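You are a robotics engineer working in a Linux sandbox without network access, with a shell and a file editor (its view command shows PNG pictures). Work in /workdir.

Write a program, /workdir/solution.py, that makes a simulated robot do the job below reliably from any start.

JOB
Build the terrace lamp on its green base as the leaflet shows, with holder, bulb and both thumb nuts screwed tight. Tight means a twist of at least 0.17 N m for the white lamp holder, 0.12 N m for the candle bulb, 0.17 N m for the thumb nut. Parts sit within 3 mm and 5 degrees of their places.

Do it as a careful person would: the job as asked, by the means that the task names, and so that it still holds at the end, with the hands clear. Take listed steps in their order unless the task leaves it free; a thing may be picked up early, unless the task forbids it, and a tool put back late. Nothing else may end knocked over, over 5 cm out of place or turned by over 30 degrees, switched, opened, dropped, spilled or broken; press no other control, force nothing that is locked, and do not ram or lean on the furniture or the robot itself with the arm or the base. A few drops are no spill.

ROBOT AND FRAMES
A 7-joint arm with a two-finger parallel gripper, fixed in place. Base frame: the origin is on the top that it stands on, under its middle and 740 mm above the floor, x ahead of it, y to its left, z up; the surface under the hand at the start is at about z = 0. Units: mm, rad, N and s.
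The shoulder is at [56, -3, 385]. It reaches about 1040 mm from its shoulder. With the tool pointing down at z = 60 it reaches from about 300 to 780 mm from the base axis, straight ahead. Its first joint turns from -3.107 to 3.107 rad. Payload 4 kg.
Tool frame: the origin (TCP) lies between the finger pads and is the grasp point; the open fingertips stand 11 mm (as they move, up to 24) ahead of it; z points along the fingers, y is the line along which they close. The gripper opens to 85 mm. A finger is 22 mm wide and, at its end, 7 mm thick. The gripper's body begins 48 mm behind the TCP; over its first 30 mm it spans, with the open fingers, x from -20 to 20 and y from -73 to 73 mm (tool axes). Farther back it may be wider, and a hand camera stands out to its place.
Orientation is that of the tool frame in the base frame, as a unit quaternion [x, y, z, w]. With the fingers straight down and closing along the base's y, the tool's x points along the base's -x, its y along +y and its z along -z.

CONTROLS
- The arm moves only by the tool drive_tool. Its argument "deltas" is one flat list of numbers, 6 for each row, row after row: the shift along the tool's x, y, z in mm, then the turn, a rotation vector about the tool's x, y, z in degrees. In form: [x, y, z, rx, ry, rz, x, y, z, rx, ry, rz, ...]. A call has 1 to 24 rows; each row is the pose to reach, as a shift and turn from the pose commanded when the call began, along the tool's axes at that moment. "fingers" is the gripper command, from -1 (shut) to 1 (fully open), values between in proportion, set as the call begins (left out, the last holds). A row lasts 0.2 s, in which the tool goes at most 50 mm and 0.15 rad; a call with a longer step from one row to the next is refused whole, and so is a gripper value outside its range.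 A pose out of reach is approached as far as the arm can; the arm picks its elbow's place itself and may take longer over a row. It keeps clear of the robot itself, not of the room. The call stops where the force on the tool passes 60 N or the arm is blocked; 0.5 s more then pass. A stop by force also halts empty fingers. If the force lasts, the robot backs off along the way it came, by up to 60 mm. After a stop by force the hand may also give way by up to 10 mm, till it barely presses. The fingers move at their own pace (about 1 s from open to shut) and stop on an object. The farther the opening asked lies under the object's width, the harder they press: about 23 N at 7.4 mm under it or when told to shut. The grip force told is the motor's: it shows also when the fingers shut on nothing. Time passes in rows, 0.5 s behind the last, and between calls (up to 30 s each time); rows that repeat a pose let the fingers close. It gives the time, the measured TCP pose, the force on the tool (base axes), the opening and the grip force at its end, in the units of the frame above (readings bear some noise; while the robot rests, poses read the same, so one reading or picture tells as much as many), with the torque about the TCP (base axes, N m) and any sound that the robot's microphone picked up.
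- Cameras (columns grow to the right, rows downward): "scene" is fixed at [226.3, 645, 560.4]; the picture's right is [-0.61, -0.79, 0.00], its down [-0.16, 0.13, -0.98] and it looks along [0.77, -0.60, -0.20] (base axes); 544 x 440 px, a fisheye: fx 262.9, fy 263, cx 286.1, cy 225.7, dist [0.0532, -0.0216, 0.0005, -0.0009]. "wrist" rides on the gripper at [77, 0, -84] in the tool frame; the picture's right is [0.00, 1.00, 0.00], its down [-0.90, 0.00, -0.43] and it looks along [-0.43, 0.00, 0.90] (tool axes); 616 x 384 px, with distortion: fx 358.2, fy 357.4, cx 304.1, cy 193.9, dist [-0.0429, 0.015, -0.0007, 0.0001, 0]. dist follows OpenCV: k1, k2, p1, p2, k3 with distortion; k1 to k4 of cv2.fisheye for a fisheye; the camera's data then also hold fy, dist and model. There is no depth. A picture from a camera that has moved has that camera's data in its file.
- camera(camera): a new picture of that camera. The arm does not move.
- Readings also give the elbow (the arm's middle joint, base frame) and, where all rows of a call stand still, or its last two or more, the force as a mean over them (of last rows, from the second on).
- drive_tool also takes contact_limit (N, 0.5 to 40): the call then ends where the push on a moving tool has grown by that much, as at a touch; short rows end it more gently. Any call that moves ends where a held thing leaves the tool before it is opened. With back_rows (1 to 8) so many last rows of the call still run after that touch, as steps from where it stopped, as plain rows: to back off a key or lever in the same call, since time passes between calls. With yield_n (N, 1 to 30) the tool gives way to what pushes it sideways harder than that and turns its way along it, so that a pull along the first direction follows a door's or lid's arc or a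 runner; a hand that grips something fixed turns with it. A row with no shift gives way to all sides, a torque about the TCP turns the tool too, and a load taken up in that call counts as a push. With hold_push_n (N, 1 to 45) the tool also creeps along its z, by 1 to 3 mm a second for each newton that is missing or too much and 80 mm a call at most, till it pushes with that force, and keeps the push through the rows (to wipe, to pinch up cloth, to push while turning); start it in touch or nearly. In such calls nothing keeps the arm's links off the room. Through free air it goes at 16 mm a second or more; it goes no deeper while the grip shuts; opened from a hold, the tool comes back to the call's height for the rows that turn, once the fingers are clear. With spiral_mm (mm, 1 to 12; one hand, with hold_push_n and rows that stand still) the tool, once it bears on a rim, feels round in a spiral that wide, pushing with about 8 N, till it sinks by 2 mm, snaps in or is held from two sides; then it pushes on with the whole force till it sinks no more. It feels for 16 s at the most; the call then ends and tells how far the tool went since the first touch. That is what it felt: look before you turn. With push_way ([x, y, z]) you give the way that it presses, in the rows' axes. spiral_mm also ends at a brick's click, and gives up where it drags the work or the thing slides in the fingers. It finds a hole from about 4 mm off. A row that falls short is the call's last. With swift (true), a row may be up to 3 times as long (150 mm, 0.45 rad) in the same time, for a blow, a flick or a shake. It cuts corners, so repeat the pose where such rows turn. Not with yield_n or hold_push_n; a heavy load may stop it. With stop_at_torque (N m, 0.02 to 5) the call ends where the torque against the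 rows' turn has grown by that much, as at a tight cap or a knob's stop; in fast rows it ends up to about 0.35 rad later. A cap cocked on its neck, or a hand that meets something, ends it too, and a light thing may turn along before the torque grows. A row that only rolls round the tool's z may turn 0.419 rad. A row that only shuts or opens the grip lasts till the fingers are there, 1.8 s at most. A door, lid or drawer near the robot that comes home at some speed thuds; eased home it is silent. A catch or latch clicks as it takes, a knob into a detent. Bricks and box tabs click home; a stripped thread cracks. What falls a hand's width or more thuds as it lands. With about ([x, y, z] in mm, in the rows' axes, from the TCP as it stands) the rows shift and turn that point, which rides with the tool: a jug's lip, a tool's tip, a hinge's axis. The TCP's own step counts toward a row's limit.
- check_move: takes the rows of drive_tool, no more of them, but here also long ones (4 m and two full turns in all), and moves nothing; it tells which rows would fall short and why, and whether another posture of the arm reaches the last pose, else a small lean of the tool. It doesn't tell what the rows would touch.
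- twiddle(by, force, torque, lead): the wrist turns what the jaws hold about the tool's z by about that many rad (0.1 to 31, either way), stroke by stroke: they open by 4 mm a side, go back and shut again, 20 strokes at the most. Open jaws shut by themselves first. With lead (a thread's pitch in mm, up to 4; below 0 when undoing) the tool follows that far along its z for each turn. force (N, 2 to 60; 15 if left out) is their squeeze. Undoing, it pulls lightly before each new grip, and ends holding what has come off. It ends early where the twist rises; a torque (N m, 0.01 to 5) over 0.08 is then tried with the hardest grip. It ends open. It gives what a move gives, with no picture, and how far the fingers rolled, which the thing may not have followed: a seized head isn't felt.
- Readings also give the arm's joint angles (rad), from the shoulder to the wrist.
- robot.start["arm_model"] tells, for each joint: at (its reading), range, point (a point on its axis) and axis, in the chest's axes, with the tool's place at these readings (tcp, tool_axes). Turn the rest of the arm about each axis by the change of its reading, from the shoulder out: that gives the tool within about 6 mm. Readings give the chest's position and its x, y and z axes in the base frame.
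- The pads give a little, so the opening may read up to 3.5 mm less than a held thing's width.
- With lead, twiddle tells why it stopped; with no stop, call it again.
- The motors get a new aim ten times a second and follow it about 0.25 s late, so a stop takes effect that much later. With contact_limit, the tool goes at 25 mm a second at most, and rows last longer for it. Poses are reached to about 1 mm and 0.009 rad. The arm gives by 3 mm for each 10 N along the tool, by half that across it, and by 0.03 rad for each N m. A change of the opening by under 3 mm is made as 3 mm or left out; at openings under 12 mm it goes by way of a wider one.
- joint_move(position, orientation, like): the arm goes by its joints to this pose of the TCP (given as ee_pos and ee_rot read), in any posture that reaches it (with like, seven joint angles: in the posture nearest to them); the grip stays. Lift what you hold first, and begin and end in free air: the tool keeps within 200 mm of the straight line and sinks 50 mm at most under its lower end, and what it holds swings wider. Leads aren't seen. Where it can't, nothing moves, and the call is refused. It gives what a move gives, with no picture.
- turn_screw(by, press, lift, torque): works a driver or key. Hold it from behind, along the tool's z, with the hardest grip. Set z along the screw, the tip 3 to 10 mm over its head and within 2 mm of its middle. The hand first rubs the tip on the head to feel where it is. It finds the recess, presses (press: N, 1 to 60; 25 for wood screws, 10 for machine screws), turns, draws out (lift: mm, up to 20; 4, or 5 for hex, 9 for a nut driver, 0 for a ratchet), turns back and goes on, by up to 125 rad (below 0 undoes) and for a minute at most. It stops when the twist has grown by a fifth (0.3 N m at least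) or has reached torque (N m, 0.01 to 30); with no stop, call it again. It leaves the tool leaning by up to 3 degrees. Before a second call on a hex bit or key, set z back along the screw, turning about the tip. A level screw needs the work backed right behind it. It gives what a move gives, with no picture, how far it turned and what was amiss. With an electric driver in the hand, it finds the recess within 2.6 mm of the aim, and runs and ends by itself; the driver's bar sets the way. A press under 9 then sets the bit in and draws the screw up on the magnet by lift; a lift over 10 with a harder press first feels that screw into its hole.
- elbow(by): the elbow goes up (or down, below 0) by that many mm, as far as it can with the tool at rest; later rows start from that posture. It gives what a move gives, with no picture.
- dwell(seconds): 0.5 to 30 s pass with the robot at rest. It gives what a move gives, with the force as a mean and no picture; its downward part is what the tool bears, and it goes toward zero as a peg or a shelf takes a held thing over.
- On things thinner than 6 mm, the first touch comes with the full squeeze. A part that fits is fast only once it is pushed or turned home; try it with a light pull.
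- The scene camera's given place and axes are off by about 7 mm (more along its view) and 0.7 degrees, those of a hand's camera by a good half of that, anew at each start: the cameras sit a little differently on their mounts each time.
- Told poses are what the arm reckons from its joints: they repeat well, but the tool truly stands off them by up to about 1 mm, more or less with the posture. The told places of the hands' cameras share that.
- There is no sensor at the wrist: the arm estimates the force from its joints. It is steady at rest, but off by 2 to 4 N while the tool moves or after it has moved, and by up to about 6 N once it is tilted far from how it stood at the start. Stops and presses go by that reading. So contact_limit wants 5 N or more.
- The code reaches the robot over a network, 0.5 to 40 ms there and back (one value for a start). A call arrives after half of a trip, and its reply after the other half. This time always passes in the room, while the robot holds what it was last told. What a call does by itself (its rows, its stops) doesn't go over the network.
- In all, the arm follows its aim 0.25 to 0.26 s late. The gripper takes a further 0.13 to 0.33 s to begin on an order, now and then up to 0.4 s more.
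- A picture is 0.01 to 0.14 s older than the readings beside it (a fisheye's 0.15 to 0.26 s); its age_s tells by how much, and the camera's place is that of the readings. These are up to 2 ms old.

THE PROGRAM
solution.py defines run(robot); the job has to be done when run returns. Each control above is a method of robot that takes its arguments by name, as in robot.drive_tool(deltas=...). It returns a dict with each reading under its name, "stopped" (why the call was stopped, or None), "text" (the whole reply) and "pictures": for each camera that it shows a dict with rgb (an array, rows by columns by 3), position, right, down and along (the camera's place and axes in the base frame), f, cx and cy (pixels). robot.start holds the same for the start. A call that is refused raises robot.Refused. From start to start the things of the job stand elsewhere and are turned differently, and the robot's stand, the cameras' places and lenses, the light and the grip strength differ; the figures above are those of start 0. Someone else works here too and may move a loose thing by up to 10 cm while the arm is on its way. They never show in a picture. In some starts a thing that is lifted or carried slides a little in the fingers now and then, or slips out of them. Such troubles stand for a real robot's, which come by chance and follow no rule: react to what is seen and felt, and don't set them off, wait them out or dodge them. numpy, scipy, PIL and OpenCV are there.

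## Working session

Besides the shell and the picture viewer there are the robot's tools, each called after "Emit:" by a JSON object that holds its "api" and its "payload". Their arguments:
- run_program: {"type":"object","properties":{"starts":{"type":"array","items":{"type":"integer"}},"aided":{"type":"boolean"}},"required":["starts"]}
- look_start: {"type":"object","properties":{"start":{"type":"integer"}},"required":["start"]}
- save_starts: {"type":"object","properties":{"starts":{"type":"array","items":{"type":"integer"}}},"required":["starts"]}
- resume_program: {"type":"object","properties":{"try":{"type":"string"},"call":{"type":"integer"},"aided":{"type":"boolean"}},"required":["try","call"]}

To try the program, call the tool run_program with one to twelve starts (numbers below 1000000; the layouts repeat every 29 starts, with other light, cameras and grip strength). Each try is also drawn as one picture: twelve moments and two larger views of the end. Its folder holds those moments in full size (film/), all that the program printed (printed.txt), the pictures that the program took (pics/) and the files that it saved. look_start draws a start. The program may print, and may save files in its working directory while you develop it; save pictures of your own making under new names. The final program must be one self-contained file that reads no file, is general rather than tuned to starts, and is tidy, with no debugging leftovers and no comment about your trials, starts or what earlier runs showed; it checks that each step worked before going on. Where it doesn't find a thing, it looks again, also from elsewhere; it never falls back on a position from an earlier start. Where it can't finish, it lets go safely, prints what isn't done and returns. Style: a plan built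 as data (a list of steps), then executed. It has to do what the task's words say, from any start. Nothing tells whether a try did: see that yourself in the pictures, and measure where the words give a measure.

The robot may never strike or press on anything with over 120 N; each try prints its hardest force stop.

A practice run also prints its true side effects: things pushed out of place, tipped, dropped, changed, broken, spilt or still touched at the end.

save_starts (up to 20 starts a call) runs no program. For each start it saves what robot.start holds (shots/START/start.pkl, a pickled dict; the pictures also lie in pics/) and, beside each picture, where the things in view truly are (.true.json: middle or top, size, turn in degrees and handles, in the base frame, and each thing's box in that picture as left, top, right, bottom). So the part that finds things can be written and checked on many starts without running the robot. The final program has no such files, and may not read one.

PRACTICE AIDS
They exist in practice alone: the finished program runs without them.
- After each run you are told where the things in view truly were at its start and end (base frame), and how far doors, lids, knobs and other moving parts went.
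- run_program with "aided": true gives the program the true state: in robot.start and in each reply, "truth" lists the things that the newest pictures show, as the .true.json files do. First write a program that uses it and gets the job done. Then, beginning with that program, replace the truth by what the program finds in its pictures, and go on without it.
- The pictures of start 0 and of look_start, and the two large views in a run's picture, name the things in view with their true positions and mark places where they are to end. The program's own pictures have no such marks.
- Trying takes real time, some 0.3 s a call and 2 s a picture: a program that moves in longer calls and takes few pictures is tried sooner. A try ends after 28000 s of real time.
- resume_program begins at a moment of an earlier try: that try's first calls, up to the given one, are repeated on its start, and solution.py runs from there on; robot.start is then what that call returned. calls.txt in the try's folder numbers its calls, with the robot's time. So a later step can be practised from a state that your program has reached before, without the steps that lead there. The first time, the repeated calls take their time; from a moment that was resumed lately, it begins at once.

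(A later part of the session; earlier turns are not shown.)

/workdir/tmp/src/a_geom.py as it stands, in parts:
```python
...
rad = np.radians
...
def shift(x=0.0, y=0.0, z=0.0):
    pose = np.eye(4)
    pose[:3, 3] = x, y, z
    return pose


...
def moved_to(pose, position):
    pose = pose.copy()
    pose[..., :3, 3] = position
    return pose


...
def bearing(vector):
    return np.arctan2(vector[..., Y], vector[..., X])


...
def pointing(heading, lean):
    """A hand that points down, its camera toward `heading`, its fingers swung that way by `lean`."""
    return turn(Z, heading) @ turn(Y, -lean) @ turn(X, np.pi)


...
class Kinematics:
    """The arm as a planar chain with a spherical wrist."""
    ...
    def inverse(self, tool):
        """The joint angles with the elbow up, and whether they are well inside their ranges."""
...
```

View /workdir/tmp/a.png

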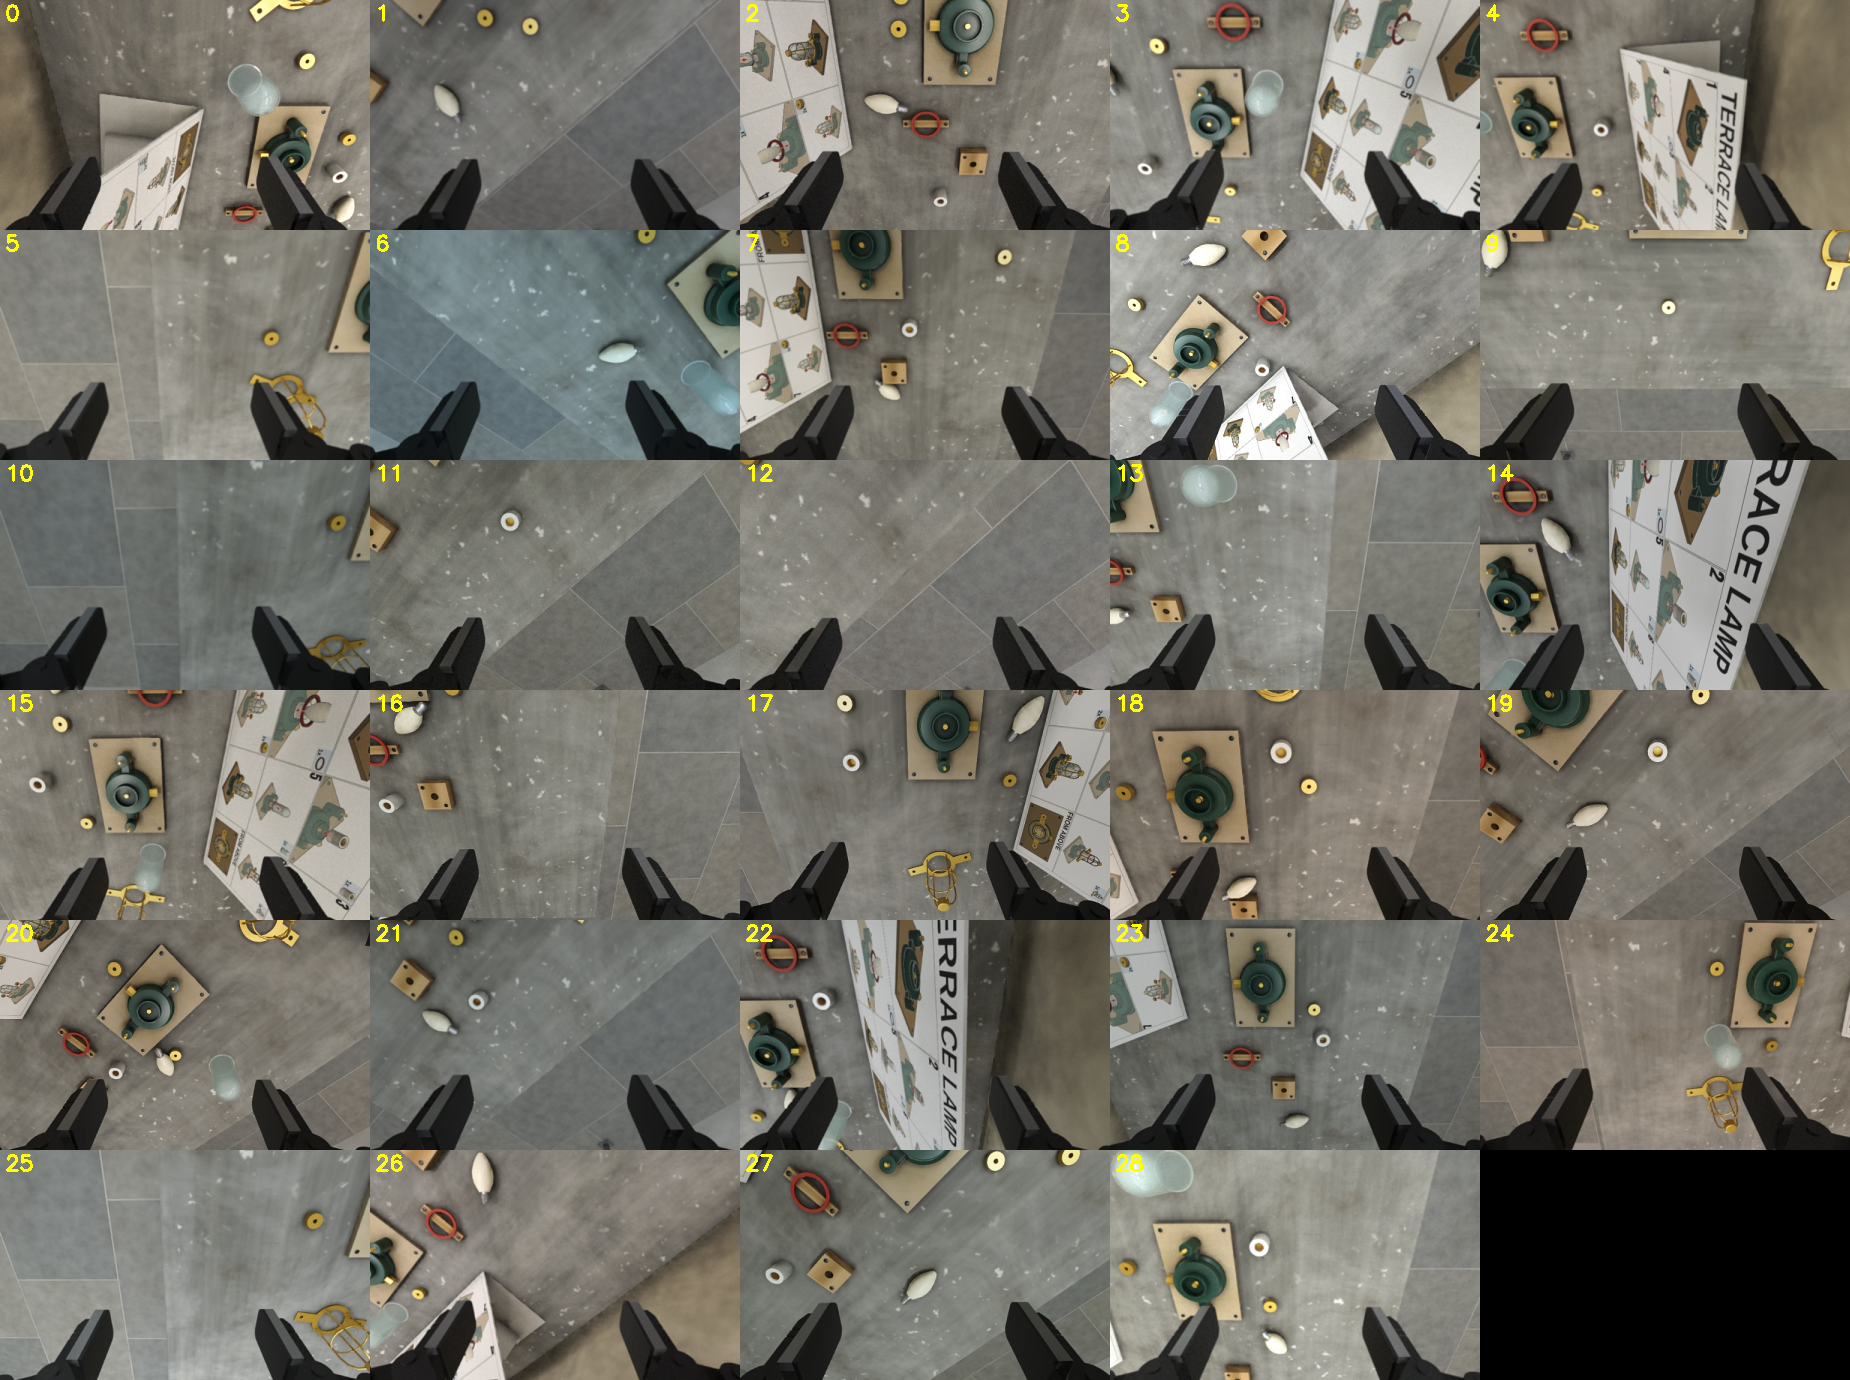

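```bash
cd /workdir; ls runs/006_start0/pics | head -12; cat > tmp/dev_survey.py <<'E'


def pose_of(reply):
    pose = shift(*reply['ee_pos'])
    pose[:3, :3] = Rotation.from_quat(reply['ee_rot']).as_matrix()
    return pose


def run(robot):
    kin = Kinematics(robot.start)
    tool = pose_of(robot.start)
    az = bearing(tool[:3, 3] - kin.shoulder)
    o = robot.drive_tool(deltas=[0, 0, -45, 0, 0, 0, 0, 0, -90, 0, 0, 0, 0, 0, -120, 0, 0, 0])
    print(o['text'], list(o['pictures']) if 'pictures' in o else None)
    def view(a):
        g = pointing(a, rad(35))
        g = moved_to(g, kin.shoulder * [1, 1, 0] + [406 * np.cos(a), 406 * np.sin(a), 446])
        q, ok = kin.inverse(g)
        o = robot.joint_move(position=g[:3, 3].tolist(), orientation=Rotation.from_matrix(g[:3, :3]).as_quat().tolist(), like=q.tolist())
        print(np.degrees(a).round(), ok, q.round(2), o['t'], o['joint angles'], o['stopped'], (pose_of(o)[:3, 3] - g[:3, 3]).round(1))
        return robot.camera(camera='wrist')['pictures']['wrist']
    p = view(az)
    rgb = p['rgb'].astype(float); rgb /= np.median(rgb[:250].reshape(-1, 3), axis=0)
    green = cv2.blur(((rgb[..., 1] - rgb[..., 0]) / (rgb.sum(-1) + .3) > .07).astype(np.float32) * (rgb.sum(-1) < 2.4) * (rgb.sum(-1) > .6), (41, 41))
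    v, u = np.unravel_index(green.argmax(), green.shape)
    d = p['along'] + p['right'] * (u - p['cx']) / p['f'] + p['down'] * (v - p['cy']) / p['f']
    c = p['position'] + d * (30 - p['position'][2]) / d[2]
    b = bearing(c - kin.shoulder)
    print('base', c, green.max())
    side = 1 if az > b else -1
    for k in (40, 0, -40):
        view(b + side * rad(k))
E
cat tmp/src/a_geom.py tmp/dev_survey.py > solution.py
```

```text
000_scene.json
000_scene.png
000_wrist.json
000_wrist.png
003_wrist.json
003_wrist.png
006_wrist.json
006_wrist.png
008_wrist.json
008_wrist.png
010_wrist.json
010_wrist.png
```

Emit:
{"api": "run_program", "payload": {"starts": [29,30,31,32,33,34,35,36,37,38,39,40], "aided": true}}

```text
start 29: the program crashed; ended at 10 s after 6 calls; force stops 0; side effects: none; picture: runs/030_start29/film.png
truly, at the start (base frame, mm): red gasket middle [690.0, -280.0, 15.0], turned 90.0 degrees; lamp glass middle [364.0, -319.0, 56.0], turned -83.0 degrees; brass guard middle [211.0, -258.0, 64.0], turned 129.0 degrees; white lamp holder middle [563.0, -100.0, 16.0], turned -125.0 degrees; candle bulb middle [684.0, -44.0, 18.0], turned -129.0 degrees; thumb nut middle [482.0, -96.0, 7.0], turned -131.0 degrees
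truly, at the end (base frame, mm): red gasket middle [690.0, -280.0, 15.0], turned 90.0 degrees; lamp glass middle [364.0, -319.0, 56.0], turned -83.0 degrees; brass guard middle [211.0, -258.0, 64.0], turned 129.0 degrees; white lamp holder middle [563.0, -100.0, 16.0], turned -125.0 degrees; candle bulb middle [684.0, -44.0, 18.0], turned -129.0 degrees
t: 1.3
ee_pos: [487.9, 40.0, 428.7]
ee_rot: [0.0, 1.0, 0.0, 0.001]
force: [-0.5, 1.5, 0.0]
moment: [-0.37, -0.07, -0.12]
width: 85.1
grasp_force: 0.0
joint angles: [-0.649, 0.572, -1.288, 1.417, 0.548, 1.548, 2.541]
elbow: [231.0, -143.2, 741.9]
joints allow a turn about the tool's z of: [6.109, -0.873]
chest position: [-0.1, -0.0, 384.9]
chest axes: [[1.0, 0.0, 0.0], [0.0, 1.0, 0.0], [0.0, 0.0, 1.0]] []
5.0 True [ 0.09 -0.17  0.    2.06  0.    0.63  0.  ] 9.2 [0.042, -0.162, -0.033, 2.056, -0.024, 0.642, 0.03] None [ 0.3 -0.4 -0.1]
base [ 518.90225821 -211.84359009   30.        ] 0.8286734
15.0 True [ 0.27 -0.17  0.    2.06  0.    0.63  0.  ] 10.4 [0.248, -0.164, -0.019, 2.059, 0.005, 0.637, -0.007] None [-0.4  0.8 -0.3]
Traceback (most recent call last):
  File "solution.py", line 232, in run
    view(b + side * rad(k))
    ~~~~^^^^^^^^^^^^^^^^^^^
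  File "solution.py", line 219, in view
    o = robot.joint_move(position=g[:3, 3].tolist(), orientation=Rotation.from_matrix(g[:3, :3]).as_quat().tolist(), like=q.tolist())
Refused: it found no way there; nothing moved

start 30: the program ran to its end; ended at 13 s after 9 calls; force stops 0; side effects: none; picture: runs/030_start30/film.png
truly, at the start (base frame, mm): red gasket middle [290.0, -686.0, 15.0], turned 45.0 degrees; lamp glass middle [239.0, -329.0, 56.0], turned 114.0 degrees; brass guard middle [42.0, -285.0, 64.0], turned 22.0 degrees; white lamp holder middle [208.0, -678.0, 16.0], turned 120.0 degrees; candle bulb middle [464.0, -521.0, 18.0], turned -89.0 degrees; thumb nut middle [323.0, -356.0, 7.0], turned -129.0 degrees; thumb nut middle [310.0, -431.0, 7.0], turned 173.0 degrees; leaflet middle [-2.0, -708.0, 133.0], turned 139.0 degrees
truly, at the end (base frame, mm): red gasket middle [290.0, -686.0, 15.0], turned 45.0 degrees; lamp glass middle [239.0, -329.0, 56.0], turned 114.0 degrees; brass guard middle [42.0, -285.0, 64.0], turned 22.0 degrees; white lamp holder middle [208.0, -678.0, 16.0], turned 120.0 degrees; candle bulb middle [464.0, -521.0, 18.0], turned -89.0 degrees; thumb nut middle [323.0, -356.0, 7.0], turned -129.0 degrees; thumb nut middle [310.0, -431.0, 7.0], turned 173.0 degrees
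t: 1.1
ee_pos: [102.6, -532.9, 390.3]
ee_rot: [-0.001, 1.0, -0.001, 0.0]
force: [0.3, -0.2, 0.4]
moment: [0.04, 0.1, 0.06]
width: 85.2
grasp_force: 0.1
joint angles: [-1.286, 0.567, 0.387, 1.159, -0.206, 1.45, -1.499]
elbow: [117.9, -221.0, 737.9]
joints allow a turn about the tool's z of: [1.745, -5.236]
chest position: [-0.1, -0.0, 384.8]
chest axes: [[1.0, 0.0, 0.0], [0.0, 1.0, 0.0], [0.0, 0.0, 1.0]] []
-85.0 True [-1.49 -0.17  0.    2.06  0.    0.64  0.  ] 6.1 [-1.398, -0.171, 0.084, 2.066, 0.026, 0.632, -0.019] None [0.3 0.4 0.5]
base [ 208.02607255 -519.89213046   30.        ] 0.61213565
-114.0 True [-1.99 -0.17  0.    2.06  0.    0.64  0.  ] 8.1 [-1.916, -0.166, 0.068, 2.063, 0.023, 0.635, -0.019] None [-0.2 -0.3 -0.2]
-74.0 True [-1.29 -0.17  0.    2.06  0.    0.64  0.  ] 10.5 [-1.258, -0.166, 0.033, 2.059, 0.007, 0.639, -0.005] None [ 0.5 -0.1  0.3]
-34.0 True [-0.6  -0.17  0.    2.06  0.    0.64  0.  ] 13.0 [-0.588, -0.168, 0.01, 2.065, -0.002, 0.63, 0.003] None [-0.  -0.2 -0.2]

start 31: the program ran to its end; ended at 13 s after 9 calls; force stops 0; side effects: none; picture: runs/030_start31/film.png
truly, at the start (base frame, mm): red gasket middle [640.0, -280.0, 15.0], turned 90.0 degrees; lamp glass middle [373.0, -52.0, 56.0], turned 26.0 degrees; brass guard middle [185.0, -265.0, 64.0], turned 54.0 degrees; white lamp holder middle [832.0, -244.0, 16.0], turned 124.0 degrees; candle bulb middle [597.0, -354.0, 18.0], turned -61.0 degrees; thumb nut middle [417.0, -321.0, 7.0], turned -145.0 degrees; thumb nut middle [466.0, -326.0, 7.0], turned 14.0 degrees; leaflet middle [494.0, -533.0, 133.0], turned -180.0 degrees
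truly, at the end (base frame, mm): red gasket middle [640.0, -280.0, 15.0], turned 90.0 degrees; lamp glass middle [373.0, -52.0, 56.0], turned 26.0 degrees; brass guard middle [185.0, -265.0, 64.0], turned 54.0 degrees; white lamp holder middle [832.0, -244.0, 16.0], turned 124.0 degrees; candle bulb middle [597.0, -354.0, 18.0], turned -61.0 degrees; thumb nut middle [417.0, -321.0, 7.0], turned -145.0 degrees; thumb nut middle [466.0, -326.0, 7.0], turned 14.0 degrees
t: 1.1
ee_pos: [135.6, -435.8, 445.6]
ee_rot: [-0.001, 1.0, -0.001, 0.0]
force: [-1.6, 0.8, -1.8]
moment: [-0.05, -0.26, -0.07]
width: 85.2
grasp_force: 0.1
joint angles: [-1.269, 0.309, 0.192, 1.363, -0.059, 1.473, -1.682]
elbow: [93.2, -125.0, 784.9]
joints allow a turn about the tool's z of: [1.396, -5.585]
chest position: [0.0, -0.0, 384.8]
chest axes: [[1.0, 0.0, 0.0], [0.0, 1.0, 0.0], [0.0, 0.0, 1.0]] []
-80.0 True [-1.4  -0.17  0.    2.06  0.    0.64  0.  ] 6.7 [-1.353, -0.164, 0.042, 2.059, 0.019, 0.639, -0.012] None [ 0.1 -0.1 -0.5]
base [ 479.17805032 -233.99720282   30.        ] 0.4045211
-69.0 True [-1.21 -0.17  0.    2.06  0.    0.64  0.  ] 8.0 [-1.18, -0.169, 0.019, 2.066, 0.017, 0.628, -0.017] None [ 0.8  0.4 -0.1]
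-29.0 True [-0.51 -0.17  0.    2.06  0.    0.64  0.  ] 10.5 [-0.511, -0.162, 0.003, 2.056, -0.005, 0.642, 0.014] None [ 0.3 -0.2 -0.3]
11.0 True [ 0.19 -0.17  0.    2.06  0.    0.64  0.  ] 12.9 [0.169, -0.164, -0.017, 2.058, 0.002, 0.641, 0.002] None [-0.3  0.6  0.1]

start 32: the program ran to its end; ended at 16 s after 9 calls; force stops 0; side effects: none; picture: runs/030_start32/film.png
truly, at the start (base frame, mm): red gasket middle [360.0, 230.0, 15.0], turned -90.0 degrees; lamp glass middle [473.0, 282.0, 56.0], turned -119.0 degrees; brass guard middle [849.0, 53.0, 64.0], turned -97.0 degrees; white lamp holder middle [661.0, -2.0, 16.0], turned -125.0 degrees; candle bulb middle [452.0, -29.0, 18.0], turned 155.0 degrees; thumb nut middle [398.0, 88.0, 7.0], turned 8.0 degrees; thumb nut middle [742.0, 177.0, 7.0], turned 168.0 degrees
truly, at the end (base frame, mm): red gasket middle [360.0, 230.0, 15.0], turned -90.0 degrees; lamp glass middle [473.0, 282.0, 56.0], turned -119.0 degrees; brass guard middle [849.0, 53.0, 64.0], turned -97.0 degrees; white lamp holder middle [661.0, -2.0, 16.0], turned -125.0 degrees; candle bulb middle [452.0, -29.0, 18.0], turned 155.0 degrees; thumb nut middle [398.0, 88.0, 7.0], turned 8.0 degrees; thumb nut middle [742.0, 177.0, 7.0], turned 168.0 degrees; leaflet middle [501.0, 473.0, 133.0], turned -8.0 degrees
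t: 1.1
ee_pos: [479.8, 53.5, 468.4]
ee_rot: [0.0, 1.0, 0.0, 0.002]
force: [-0.4, -0.8, -1.1]
moment: [0.04, -0.07, -0.14]
width: 85.2
grasp_force: 0.0
joint angles: [-0.553, 0.443, -1.096, 1.33, 0.393, 1.593, 2.653]
elbow: [203.8, -100.0, 766.9]
joints allow a turn about the tool's z of: [6.109, -0.873]
chest position: [-0.0, 0.1, 384.8]
chest axes: [[1.0, 0.0, 0.0], [0.0, 1.0, 0.0], [0.0, 0.0, 1.0]] []
7.0 True [ 0.13 -0.17  0.    2.06  0.    0.64  0.  ] 9.4 [0.08, -0.166, -0.035, 2.061, -0.017, 0.634, 0.019] None [-0.3  0.2 -0.2]
base [534.80666658 171.7826305   30.        ] 0.8364069
-20.0 True [-0.35 -0.17  0.    2.06  0.    0.64  0.  ] 11.4 [-0.3, -0.169, 0.052, 2.063, 0.002, 0.635, 0.003] None [-0.1  0.2  0.6]
20.0 True [ 0.35 -0.17  0.    2.06  0.    0.64  0.  ] 13.8 [0.311, -0.166, -0.033, 2.061, -0.007, 0.635, 0.01] None [-0.7  0.8 -0.3]
60.0 True [ 1.05 -0.17  0.    2.06  0.    0.64  0.  ] 16.3 [1.005, -0.168, -0.031, 2.065, -0.01, 0.63, 0.012] None [-0.2 -0.3  0.6]

start 33: the program ran to its end; ended at 15 s after 9 calls; force stops 0; side effects: none; picture: runs/030_start33/film.png
truly, at the start (base frame, mm): red gasket middle [310.0, 180.0, 15.0], turned -90.0 degrees; lamp glass middle [495.0, -21.0, 56.0], turned 22.0 degrees; brass guard middle [829.0, 136.0, 64.0], turned -111.0 degrees; white lamp holder middle [501.0, 270.0, 16.0], turned 91.0 degrees; candle bulb middle [352.0, -121.0, 18.0], turned 134.0 degrees; thumb nut middle [634.0, 153.0, 7.0], turned -104.0 degrees
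truly, at the end (base frame, mm): red gasket middle [310.0, 180.0, 15.0], turned -90.0 degrees; lamp glass middle [495.0, -21.0, 56.0], turned 22.0 degrees; brass guard middle [829.0, 136.0, 64.0], turned -111.0 degrees; white lamp holder middle [501.0, 270.0, 16.0], turned 91.0 degrees; candle bulb middle [352.0, -121.0, 18.0], turned 134.0 degrees; thumb nut middle [700.0, 229.0, 7.0], turned -32.0 degrees; thumb nut middle [634.0, 153.0, 7.0], turned -104.0 degrees; leaflet middle [537.0, 432.0, 133.0], turned 4.0 degrees
t: 1.2
ee_pos: [495.2, -229.2, 437.5]
ee_rot: [0.0, 1.0, -0.001, 0.001]
force: [2.6, -1.1, -0.5]
moment: [0.19, 0.43, -0.1]
width: 85.2
grasp_force: 0.1
joint angles: [-0.176, 0.457, 0.531, 1.211, -0.225, 1.529, -2.473]
elbow: [244.0, -38.9, 761.1]
joints allow a turn about the tool's z of: [0.698, -6.283]
chest position: [0.0, 0.1, 384.9]
chest axes: [[1.0, 0.0, 0.0], [0.0, 1.0, 0.0], [0.0, 0.0, 1.0]] []
-28.0 True [-0.49 -0.17  0.    2.06  0.    0.63  0.  ] 9.0 [-0.429, -0.169, 0.051, 2.065, 0.017, 0.634, -0.01] None [-0.5 -0.  -0.5]
base [529.21891853 107.91070705  30.        ] 0.6020226
-27.0 True [-0.47 -0.17  0.    2.06  0.    0.63  0.  ] 9.8 [-0.426, -0.168, 0.04, 2.063, 0.019, 0.634, -0.017] None [-0.5 -0.  -0.1]
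13.0 True [ 0.23 -0.17  0.    2.06  0.    0.63  0.  ] 12.3 [0.202, -0.164, -0.014, 2.061, -0.014, 0.635, 0.017] None [ 0.2  0.2 -0.5]
53.0 True [ 0.92 -0.17  0.    2.06  0.    0.63  0.  ] 14.9 [0.911, -0.164, -0.009, 2.058, -0.005, 0.639, 0.007] None [-0.8  0.7 -0.3]

start 34: the program ran to its end; ended at 16 s after 9 calls; force stops 0; side effects: none; picture: runs/030_start34/film.png
truly, at the start (base frame, mm): red gasket middle [360.0, 330.0, 15.0], turned -90.0 degrees; lamp glass middle [648.0, 389.0, 56.0], turned 105.0 degrees; brass guard middle [734.0, 143.0, 64.0], turned -113.0 degrees; white lamp holder middle [400.0, 266.0, 16.0], turned 180.0 degrees; candle bulb middle [392.0, 391.0, 18.0], turned -118.0 degrees; thumb nut middle [741.0, 412.0, 7.0], turned -17.0 degrees; thumb nut middle [611.0, 91.0, 7.0], turned -7.0 degrees
truly, at the end (base frame, mm): red gasket middle [360.0, 330.0, 15.0], turned -90.0 degrees; lamp glass middle [648.0, 389.0, 56.0], turned 105.0 degrees; brass guard middle [734.0, 143.0, 64.0], turned -113.0 degrees; white lamp holder middle [400.0, 266.0, 16.0], turned 180.0 degrees; candle bulb middle [392.0, 391.0, 18.0], turned -118.0 degrees; thumb nut middle [741.0, 412.0, 7.0], turned -17.0 degrees; thumb nut middle [611.0, 91.0, 7.0], turned -7.0 degrees
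t: 1.3
ee_pos: [541.7, -11.7, 440.4]
ee_rot: [0.001, 1.0, 0.0, 0.001]
force: [1.0, 0.5, -0.7]
moment: [0.15, 0.32, 0.14]
width: 85.1
grasp_force: 0.0
joint angles: [-0.627, 0.691, -1.276, 1.201, 0.661, 1.676, 2.655]
elbow: [268.2, -163.0, 712.9]
joints allow a turn about the tool's z of: [6.283, -0.698]
chest position: [-0.0, -0.0, 384.7]
chest axes: [[1.0, 0.0, 0.0], [0.0, 1.0, 0.0], [0.0, 0.0, 1.0]] []
-1.0 True [-0.02 -0.17  0.    2.06  0.    0.64  0.  ] 9.6 [-0.077, -0.166, -0.038, 2.061, -0.024, 0.634, 0.033] None [-0.2  0.5  0. ]
base [541.31666958 251.10732229  30.        ] 0.8941106
-12.0 True [-0.22 -0.17  0.    2.06  0.    0.64  0.  ] 10.8 [-0.169, -0.168, 0.051, 2.063, 0.005, 0.634, 0.003] None [-0.1 -1.1 -0.2]
28.0 True [ 0.48 -0.17  0.    2.06  0.    0.64  0.  ] 13.2 [0.435, -0.166, -0.035, 2.059, -0.016, 0.637, 0.023] None [-0.2 -0.1  0.1]
68.0 True [ 1.18 -0.17  0.    2.06  0.    0.64  0.  ] 15.7 [1.134, -0.164, -0.037, 2.058, -0.014, 0.642, 0.016] None [-0.6  0.1 -0.1]

start 35: the program crashed; ended at 13 s after 8 calls; force stops 0; side effects: none; picture: runs/030_start35/film.png
truly, at the start (base frame, mm): red gasket middle [375.0, 134.0, 15.0], turned -45.0 degrees; lamp glass middle [698.0, 206.0, 56.0], turned -113.0 degrees; brass guard middle [747.0, 435.0, 64.0], turned -49.0 degrees; white lamp holder middle [347.0, 201.0, 16.0], turned 29.0 degrees; candle bulb middle [641.0, 42.0, 18.0], turned -70.0 degrees; thumb nut middle [446.0, 55.0, 7.0], turned -22.0 degrees; thumb nut middle [554.0, 369.0, 7.0], turned 138.0 degrees; leaflet middle [349.0, 452.0, 133.0], turned 47.0 degrees
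truly, at the end (base frame, mm): red gasket middle [375.0, 134.0, 15.0], turned -45.0 degrees; lamp glass middle [698.0, 206.0, 56.0], turned -113.0 degrees; brass guard middle [747.0, 435.0, 64.0], turned -49.0 degrees; white lamp holder middle [347.0, 201.0, 16.0], turned 29.0 degrees; candle bulb middle [641.0, 42.0, 18.0], turned -70.0 degrees; thumb nut middle [446.0, 55.0, 7.0], turned -22.0 degrees; thumb nut middle [554.0, 369.0, 7.0], turned 138.0 degrees; leaflet middle [349.0, 452.0, 133.0], turned 47.0 degrees
t: 1.1
ee_pos: [306.6, 359.2, 477.3]
ee_rot: [0.0, 1.0, 0.001, 0.001]
force: [-2.6, -0.4, 0.7]
moment: [-0.02, -0.56, -0.1]
width: 85.3
grasp_force: 0.0
joint angles: [0.878, 0.297, -0.127, 1.281, 0.037, 1.566, 2.142]
elbow: [141.7, 90.0, 787.9]
joints allow a turn about the tool's z of: [5.411, -1.047]
chest position: [-0.1, 0.1, 384.5]
chest axes: [[1.0, 0.0, 0.0], [0.0, 1.0, 0.0], [0.0, 0.0, 1.0]] []
55.0 True [ 0.97 -0.17  0.    2.06  0.    0.64  0.  ] 8.0 [0.92, -0.164, -0.033, 2.059, -0.024, 0.637, 0.03] None [ 0.1 -0.1 -0.1]
base [203.97706166 393.13919048  30.        ] 0.31052944
30.0 True [ 0.52 -0.17  0.    2.06  0.    0.64  0.  ] 9.9 [0.513, -0.166, 0.0, 2.065, -0.01, 0.627, 0.014] None [ 0.6  0.4 -0.3]
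70.0 True [ 1.22 -0.17  0.    2.06  0.    0.64  0.  ] 12.4 [1.178, -0.164, -0.031, 2.059, -0.014, 0.639, 0.019] None [ 0.2  0.  -0.2]
Traceback (most recent call last):
  File "solution.py", line 232, in run
    view(b + side * rad(k))
    ~~~~^^^^^^^^^^^^^^^^^^^
  File "solution.py", line 219, in view
    o = robot.joint_move(position=g[:3, 3].tolist(), orientation=Rotation.from_matrix(g[:3, :3]).as_quat().tolist(), like=q.tolist())
Refused: it found no way there; nothing moved

start 36: the program crashed; ended at 11 s after 6 calls; force stops 0; side effects: none; picture: runs/030_start36/film.png
truly, at the start (base frame, mm): red gasket middle [640.0, -230.0, 15.0], turned 90.0 degrees; lamp glass middle [313.0, -8.0, 56.0], turned 57.0 degrees; brass guard middle [163.0, -229.0, 64.0], turned 55.0 degrees; white lamp holder middle [620.0, -92.0, 16.0], turned -176.0 degrees; candle bulb middle [780.0, -150.0, 18.0], turned 79.0 degrees; thumb nut middle [479.0, 88.0, 7.0], turned -162.0 degrees; thumb nut middle [317.0, -140.0, 7.0], turned 26.0 degrees
truly, at the end (base frame, mm): red gasket middle [640.0, -230.0, 15.0], turned 90.0 degrees; lamp glass middle [313.0, -8.0, 56.0], turned 57.0 degrees; brass guard middle [163.0, -229.0, 64.0], turned 55.0 degrees; white lamp holder middle [620.0, -92.0, 16.0], turned -176.0 degrees; candle bulb middle [780.0, -150.0, 18.0], turned 79.0 degrees; thumb nut middle [479.0, 88.0, 7.0], turned -162.0 degrees; thumb nut middle [317.0, -140.0, 7.0], turned 26.0 degrees
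t: 1.3
ee_pos: [537.4, 81.6, 443.1]
ee_rot: [-0.001, 1.0, 0.0, 0.002]
force: [0.9, 0.4, -0.8]
moment: [-0.2, 0.18, 0.19]
width: 85.2
grasp_force: 0.0
joint angles: [-0.37, 0.602, -1.052, 1.187, 0.517, 1.616, 2.576]
elbow: [275.0, -92.9, 734.9]
joints allow a turn about the tool's z of: [6.109, -0.873]
chest position: [0.1, -0.1, 384.8]
chest axes: [[1.0, 0.0, 0.0], [0.0, 1.0, 0.0], [0.0, 0.0, 1.0]] []
10.0 True [ 0.17 -0.17  0.    2.06  0.    0.64  0.  ] 9.3 [0.157, -0.166, -0.002, 2.063, -0.012, 0.632, 0.019] None [ 0.1 -0.3 -0.5]
base [ 494.56684129 -172.90274559   30.        ] 0.31707317
18.0 True [ 0.32 -0.17  0.    2.06  0.    0.64  0.  ] 10.5 [0.305, -0.164, -0.01, 2.059, -0.002, 0.635, 0.002] None [0.3 0.  0.3]
Traceback (most recent call last):
  File "solution.py", line 232, in run
    view(b + side * rad(k))
    ~~~~^^^^^^^^^^^^^^^^^^^
  File "solution.py", line 219, in view
    o = robot.joint_move(position=g[:3, 3].tolist(), orientation=Rotation.from_matrix(g[:3, :3]).as_quat().tolist(), like=q.tolist())
Refused: it found no way there; nothing moved

start 37: the program crashed; ended at 1 s after 2 calls; force stops 0; side effects: none; picture: runs/030_start37/film.png
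truly, at the start (base frame, mm): red gasket middle [488.0, -21.0, 15.0], turned -137.0 degrees; lamp glass middle [697.0, -259.0, 56.0], turned -120.0 degrees; brass guard middle [619.0, -397.0, 64.0], turned -140.0 degrees; white lamp holder middle [619.0, -47.0, 16.0], turned -33.0 degrees; candle bulb middle [385.0, -142.0, 18.0], turned 145.0 degrees; thumb nut middle [476.0, -301.0, 7.0], turned 25.0 degrees; thumb nut middle [758.0, -316.0, 7.0], turned 10.0 degrees
truly, at the end (base frame, mm): red gasket middle [488.0, -21.0, 15.0], turned -137.0 degrees; lamp glass middle [697.0, -259.0, 56.0], turned -120.0 degrees; brass guard middle [619.0, -397.0, 64.0], turned -140.0 degrees; white lamp holder middle [619.0, -47.0, 16.0], turned -33.0 degrees; candle bulb middle [385.0, -142.0, 18.0], turned 145.0 degrees; thumb nut middle [476.0, -301.0, 7.0], turned 25.0 degrees; thumb nut middle [758.0, -316.0, 7.0], turned 10.0 degrees
t: 1.1
ee_pos: [325.3, -325.5, 484.1]
ee_rot: [0.0, 1.0, -0.001, 0.001]
force: [1.9, 0.5, -2.5]
moment: [-0.03, 0.2, -0.23]
width: 85.1
grasp_force: 0.1
joint angles: [-0.822, 0.25, 0.094, 1.318, -0.024, 1.574, -2.229]
elbow: [127.0, -80.1, 791.8]
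joints allow a turn about the tool's z of: [0.873, -6.109]
chest position: [-0.1, -0.0, 384.8]
chest axes: [[1.0, 0.0, 0.0], [0.0, 1.0, 0.0], [0.0, 0.0, 1.0]] []
Traceback (most recent call last):
  File "solution.py", line 222, in run
    p = view(az)
  File "solution.py", line 219, in view
    o = robot.joint_move(position=g[:3, 3].tolist(), orientation=Rotation.from_matrix(g[:3, :3]).as_quat().tolist(), like=q.tolist())
Refused: it found no way there; nothing moved

start 38: the program crashed; ended at 8 s after 6 calls; force stops 0; side effects: none; picture: runs/030_start38/film.png
truly, at the start (base frame, mm): red gasket middle [170.0, 260.0, 15.0], turned 0.0 degrees; lamp glass middle [146.0, 588.0, 56.0], turned -174.0 degrees; brass guard middle [304.0, 722.0, 64.0], turned 1.0 degrees; white lamp holder middle [254.0, 248.0, 16.0], turned 13.0 degrees; candle bulb middle [317.0, 102.0, 18.0], turned -131.0 degrees; thumb nut middle [416.0, 408.0, 7.0], turned 25.0 degrees; thumb nut middle [240.0, 612.0, 7.0], turned -18.0 degrees; leaflet middle [-23.0, 523.0, 133.0], turned 95.0 degrees
truly, at the end (base frame, mm): red gasket middle [170.0, 260.0, 15.0], turned 0.0 degrees; lamp glass middle [146.0, 588.0, 56.0], turned -174.0 degrees; brass guard middle [304.0, 722.0, 64.0], turned 1.0 degrees; white lamp holder middle [254.0, 248.0, 16.0], turned 13.0 degrees; candle bulb middle [317.0, 102.0, 18.0], turned -131.0 degrees; thumb nut middle [416.0, 408.0, 7.0], turned 25.0 degrees; thumb nut middle [240.0, 612.0, 7.0], turned -18.0 degrees; leaflet middle [-23.0, 523.0, 133.0], turned 95.0 degrees
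t: 1.1
ee_pos: [88.0, 451.7, 473.8]
ee_rot: [0.0, 1.0, 0.002, 0.0]
force: [0.3, 1.7, -1.1]
moment: [-0.15, -0.02, 0.03]
width: 85.1
grasp_force: 0.1
joint angles: [1.367, 0.344, -0.215, 1.23, 0.072, 1.573, 1.574]
elbow: [94.0, 136.0, 780.9]
joints allow a turn about the tool's z of: [0.0, -1.571]
chest position: [-0.0, -0.2, 384.9]
chest axes: [[1.0, 0.0, 0.0], [0.0, 1.0, 0.0], [0.0, 0.0, 1.0]] []
86.0 True [ 1.51 -0.17  0.    2.06  0.    0.63  0.  ] 6.3 [1.484, -0.166, -0.012, 2.061, -0.017, 0.635, 0.026] None [0.  0.2 0. ]
base [-101.30486427  379.88527043   30.        ] 0.27245688
73.0 True [ 1.27 -0.17  0.    2.06  0.    0.63  0.  ] 7.7 [1.246, -0.166, -0.009, 2.063, -0.033, 0.635, 0.044] None [-0.1 -0.3 -0.3]
Traceback (most recent call last):
  File "solution.py", line 232, in run
    view(b + side * rad(k))
    ~~~~^^^^^^^^^^^^^^^^^^^
  File "solution.py", line 219, in view
    o = robot.joint_move(position=g[:3, 3].tolist(), orientation=Rotation.from_matrix(g[:3, :3]).as_quat().tolist(), like=q.tolist())
Refused: it found no way there; nothing moved

start 39: the program crashed; ended at 7 s after 4 calls; force stops 0; side effects: none; picture: runs/030_start39/film.png
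truly, at the start (base frame, mm): red gasket middle [312.0, 280.0, 15.0], turned -85.0 degrees; lamp glass middle [648.0, 298.0, 56.0], turned -25.0 degrees; brass guard middle [818.0, 193.0, 64.0], turned -78.0 degrees; white lamp holder middle [538.0, 345.0, 16.0], turned -107.0 degrees; candle bulb middle [252.0, 229.0, 18.0], turned 4.0 degrees; thumb nut middle [520.0, 109.0, 7.0], turned -157.0 degrees; thumb nut middle [393.0, 96.0, 7.0], turned 31.0 degrees; leaflet middle [436.0, 509.0, 133.0], turned 2.0 degrees
truly, at the end (base frame, mm): red gasket middle [312.0, 280.0, 15.0], turned -85.0 degrees; lamp glass middle [648.0, 298.0, 56.0], turned -25.0 degrees; brass guard middle [818.0, 193.0, 64.0], turned -78.0 degrees; white lamp holder middle [538.0, 345.0, 16.0], turned -107.0 degrees; candle bulb middle [252.0, 229.0, 18.0], turned 4.0 degrees; thumb nut middle [520.0, 109.0, 7.0], turned -157.0 degrees; thumb nut middle [393.0, 96.0, 7.0], turned 31.0 degrees; leaflet middle [436.0, 509.0, 133.0], turned 2.0 degrees
t: 1.1
ee_pos: [222.7, 384.9, 465.6]
ee_rot: [0.0, 1.0, 0.001, 0.0]
force: [0.2, 0.4, 1.0]
moment: [-0.16, 0.06, 0.07]
width: 85.2
grasp_force: 0.0
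joint angles: [1.08, 0.253, -0.119, 1.374, 0.028, 1.515, 1.944]
elbow: [114.1, 90.0, 792.0]
joints allow a turn about the tool's z of: [4.014, -1.222]
chest position: [0.0, -0.1, 384.8]
chest axes: [[1.0, 0.0, 0.0], [0.0, 1.0, 0.0], [0.0, 0.0, 1.0]] []
67.0 True [ 1.17 -0.17  0.    2.06  0.    0.64  0.  ] 7.4 [1.107, -0.164, -0.047, 2.058, -0.031, 0.641, 0.04] None [ 0.  -0.1  0.4]
base [336.79648138 606.34352499  30.        ] 0.32183224
Traceback (most recent call last):
  File "solution.py", line 232, in run
    view(b + side * rad(k))
    ~~~~^^^^^^^^^^^^^^^^^^^
  File "solution.py", line 219, in view
    o = robot.joint_move(position=g[:3, 3].tolist(), orientation=Rotation.from_matrix(g[:3, :3]).as_quat().tolist(), like=q.tolist())
Refused: it found no way there; nothing moved

start 40: the program ran to its end; ended at 13 s after 9 calls; force stops 0; side effects: none; picture: runs/030_start40/film.png
truly, at the start (base frame, mm): red gasket middle [254.0, -722.0, 15.0], turned 39.0 degrees; lamp glass middle [0.0, -525.0, 56.0], turned 139.0 degrees; brass guard middle [24.0, -321.0, 64.0], turned 40.0 degrees; white lamp holder middle [373.0, -459.0, 16.0], turned 105.0 degrees; candle bulb middle [221.0, -429.0, 18.0], turned 163.0 degrees; thumb nut middle [54.0, -482.0, 7.0], turned -34.0 degrees; thumb nut middle [135.0, -349.0, 7.0], turned 152.0 degrees; leaflet middle [-34.0, -764.0, 133.0], turned 130.0 degrees
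truly, at the end (base frame, mm): red gasket middle [254.0, -722.0, 15.0], turned 39.0 degrees; lamp glass middle [0.0, -525.0, 56.0], turned 139.0 degrees; brass guard middle [24.0, -321.0, 64.0], turned 40.0 degrees; white lamp holder middle [373.0, -459.0, 16.0], turned 105.0 degrees; candle bulb middle [221.0, -429.0, 18.0], turned 163.0 degrees; thumb nut middle [54.0, -482.0, 7.0], turned -34.0 degrees; thumb nut middle [135.0, -349.0, 7.0], turned 152.0 degrees
t: 1.1
ee_pos: [71.7, -462.3, 478.3]
ee_rot: [0.001, 1.0, -0.001, 0.0]
force: [0.5, 0.1, -2.0]
moment: [0.0, 0.12, -0.13]
width: 85.1
grasp_force: 0.1
joint angles: [-1.477, 0.356, 0.112, 1.187, -0.038, 1.599, -1.564]
elbow: [68.0, -147.2, 779.0]
joints allow a turn about the tool's z of: [1.571, -5.411]
chest position: [-0.0, -0.2, 384.7]
chest axes: [[1.0, 0.0, 0.0], [0.0, 1.0, 0.0], [0.0, 0.0, 1.0]] []
-89.0 True [-1.55 -0.17  0.    2.06  0.    0.64  0.  ] 6.3 [-1.487, -0.168, 0.054, 2.063, 0.016, 0.635, -0.016] None [0.  0.2 0.1]
base [ 171.51355374 -561.77818396   30.        ] 0.7120761
-119.0 True [-2.07 -0.17  0.    2.06  0.    0.64  0.  ] 8.4 [-2.004, -0.166, 0.063, 2.059, 0.021, 0.641, -0.014] None [-0.3  0.4 -0.3]
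-79.0 True [-1.37 -0.17  0.    2.06  0.    0.64  0.  ] 10.7 [-1.408, -0.164, -0.021, 2.058, -0.021, 0.637, 0.021] None [ 0.1 -0.3  0. ]
-39.0 True [-0.68 -0.17  0.    2.06  0.    0.64  0.  ] 13.3 [-0.703, -0.166, -0.023, 2.061, -0.002, 0.634, 0.002] None [-0.1  0.   0.1]
```

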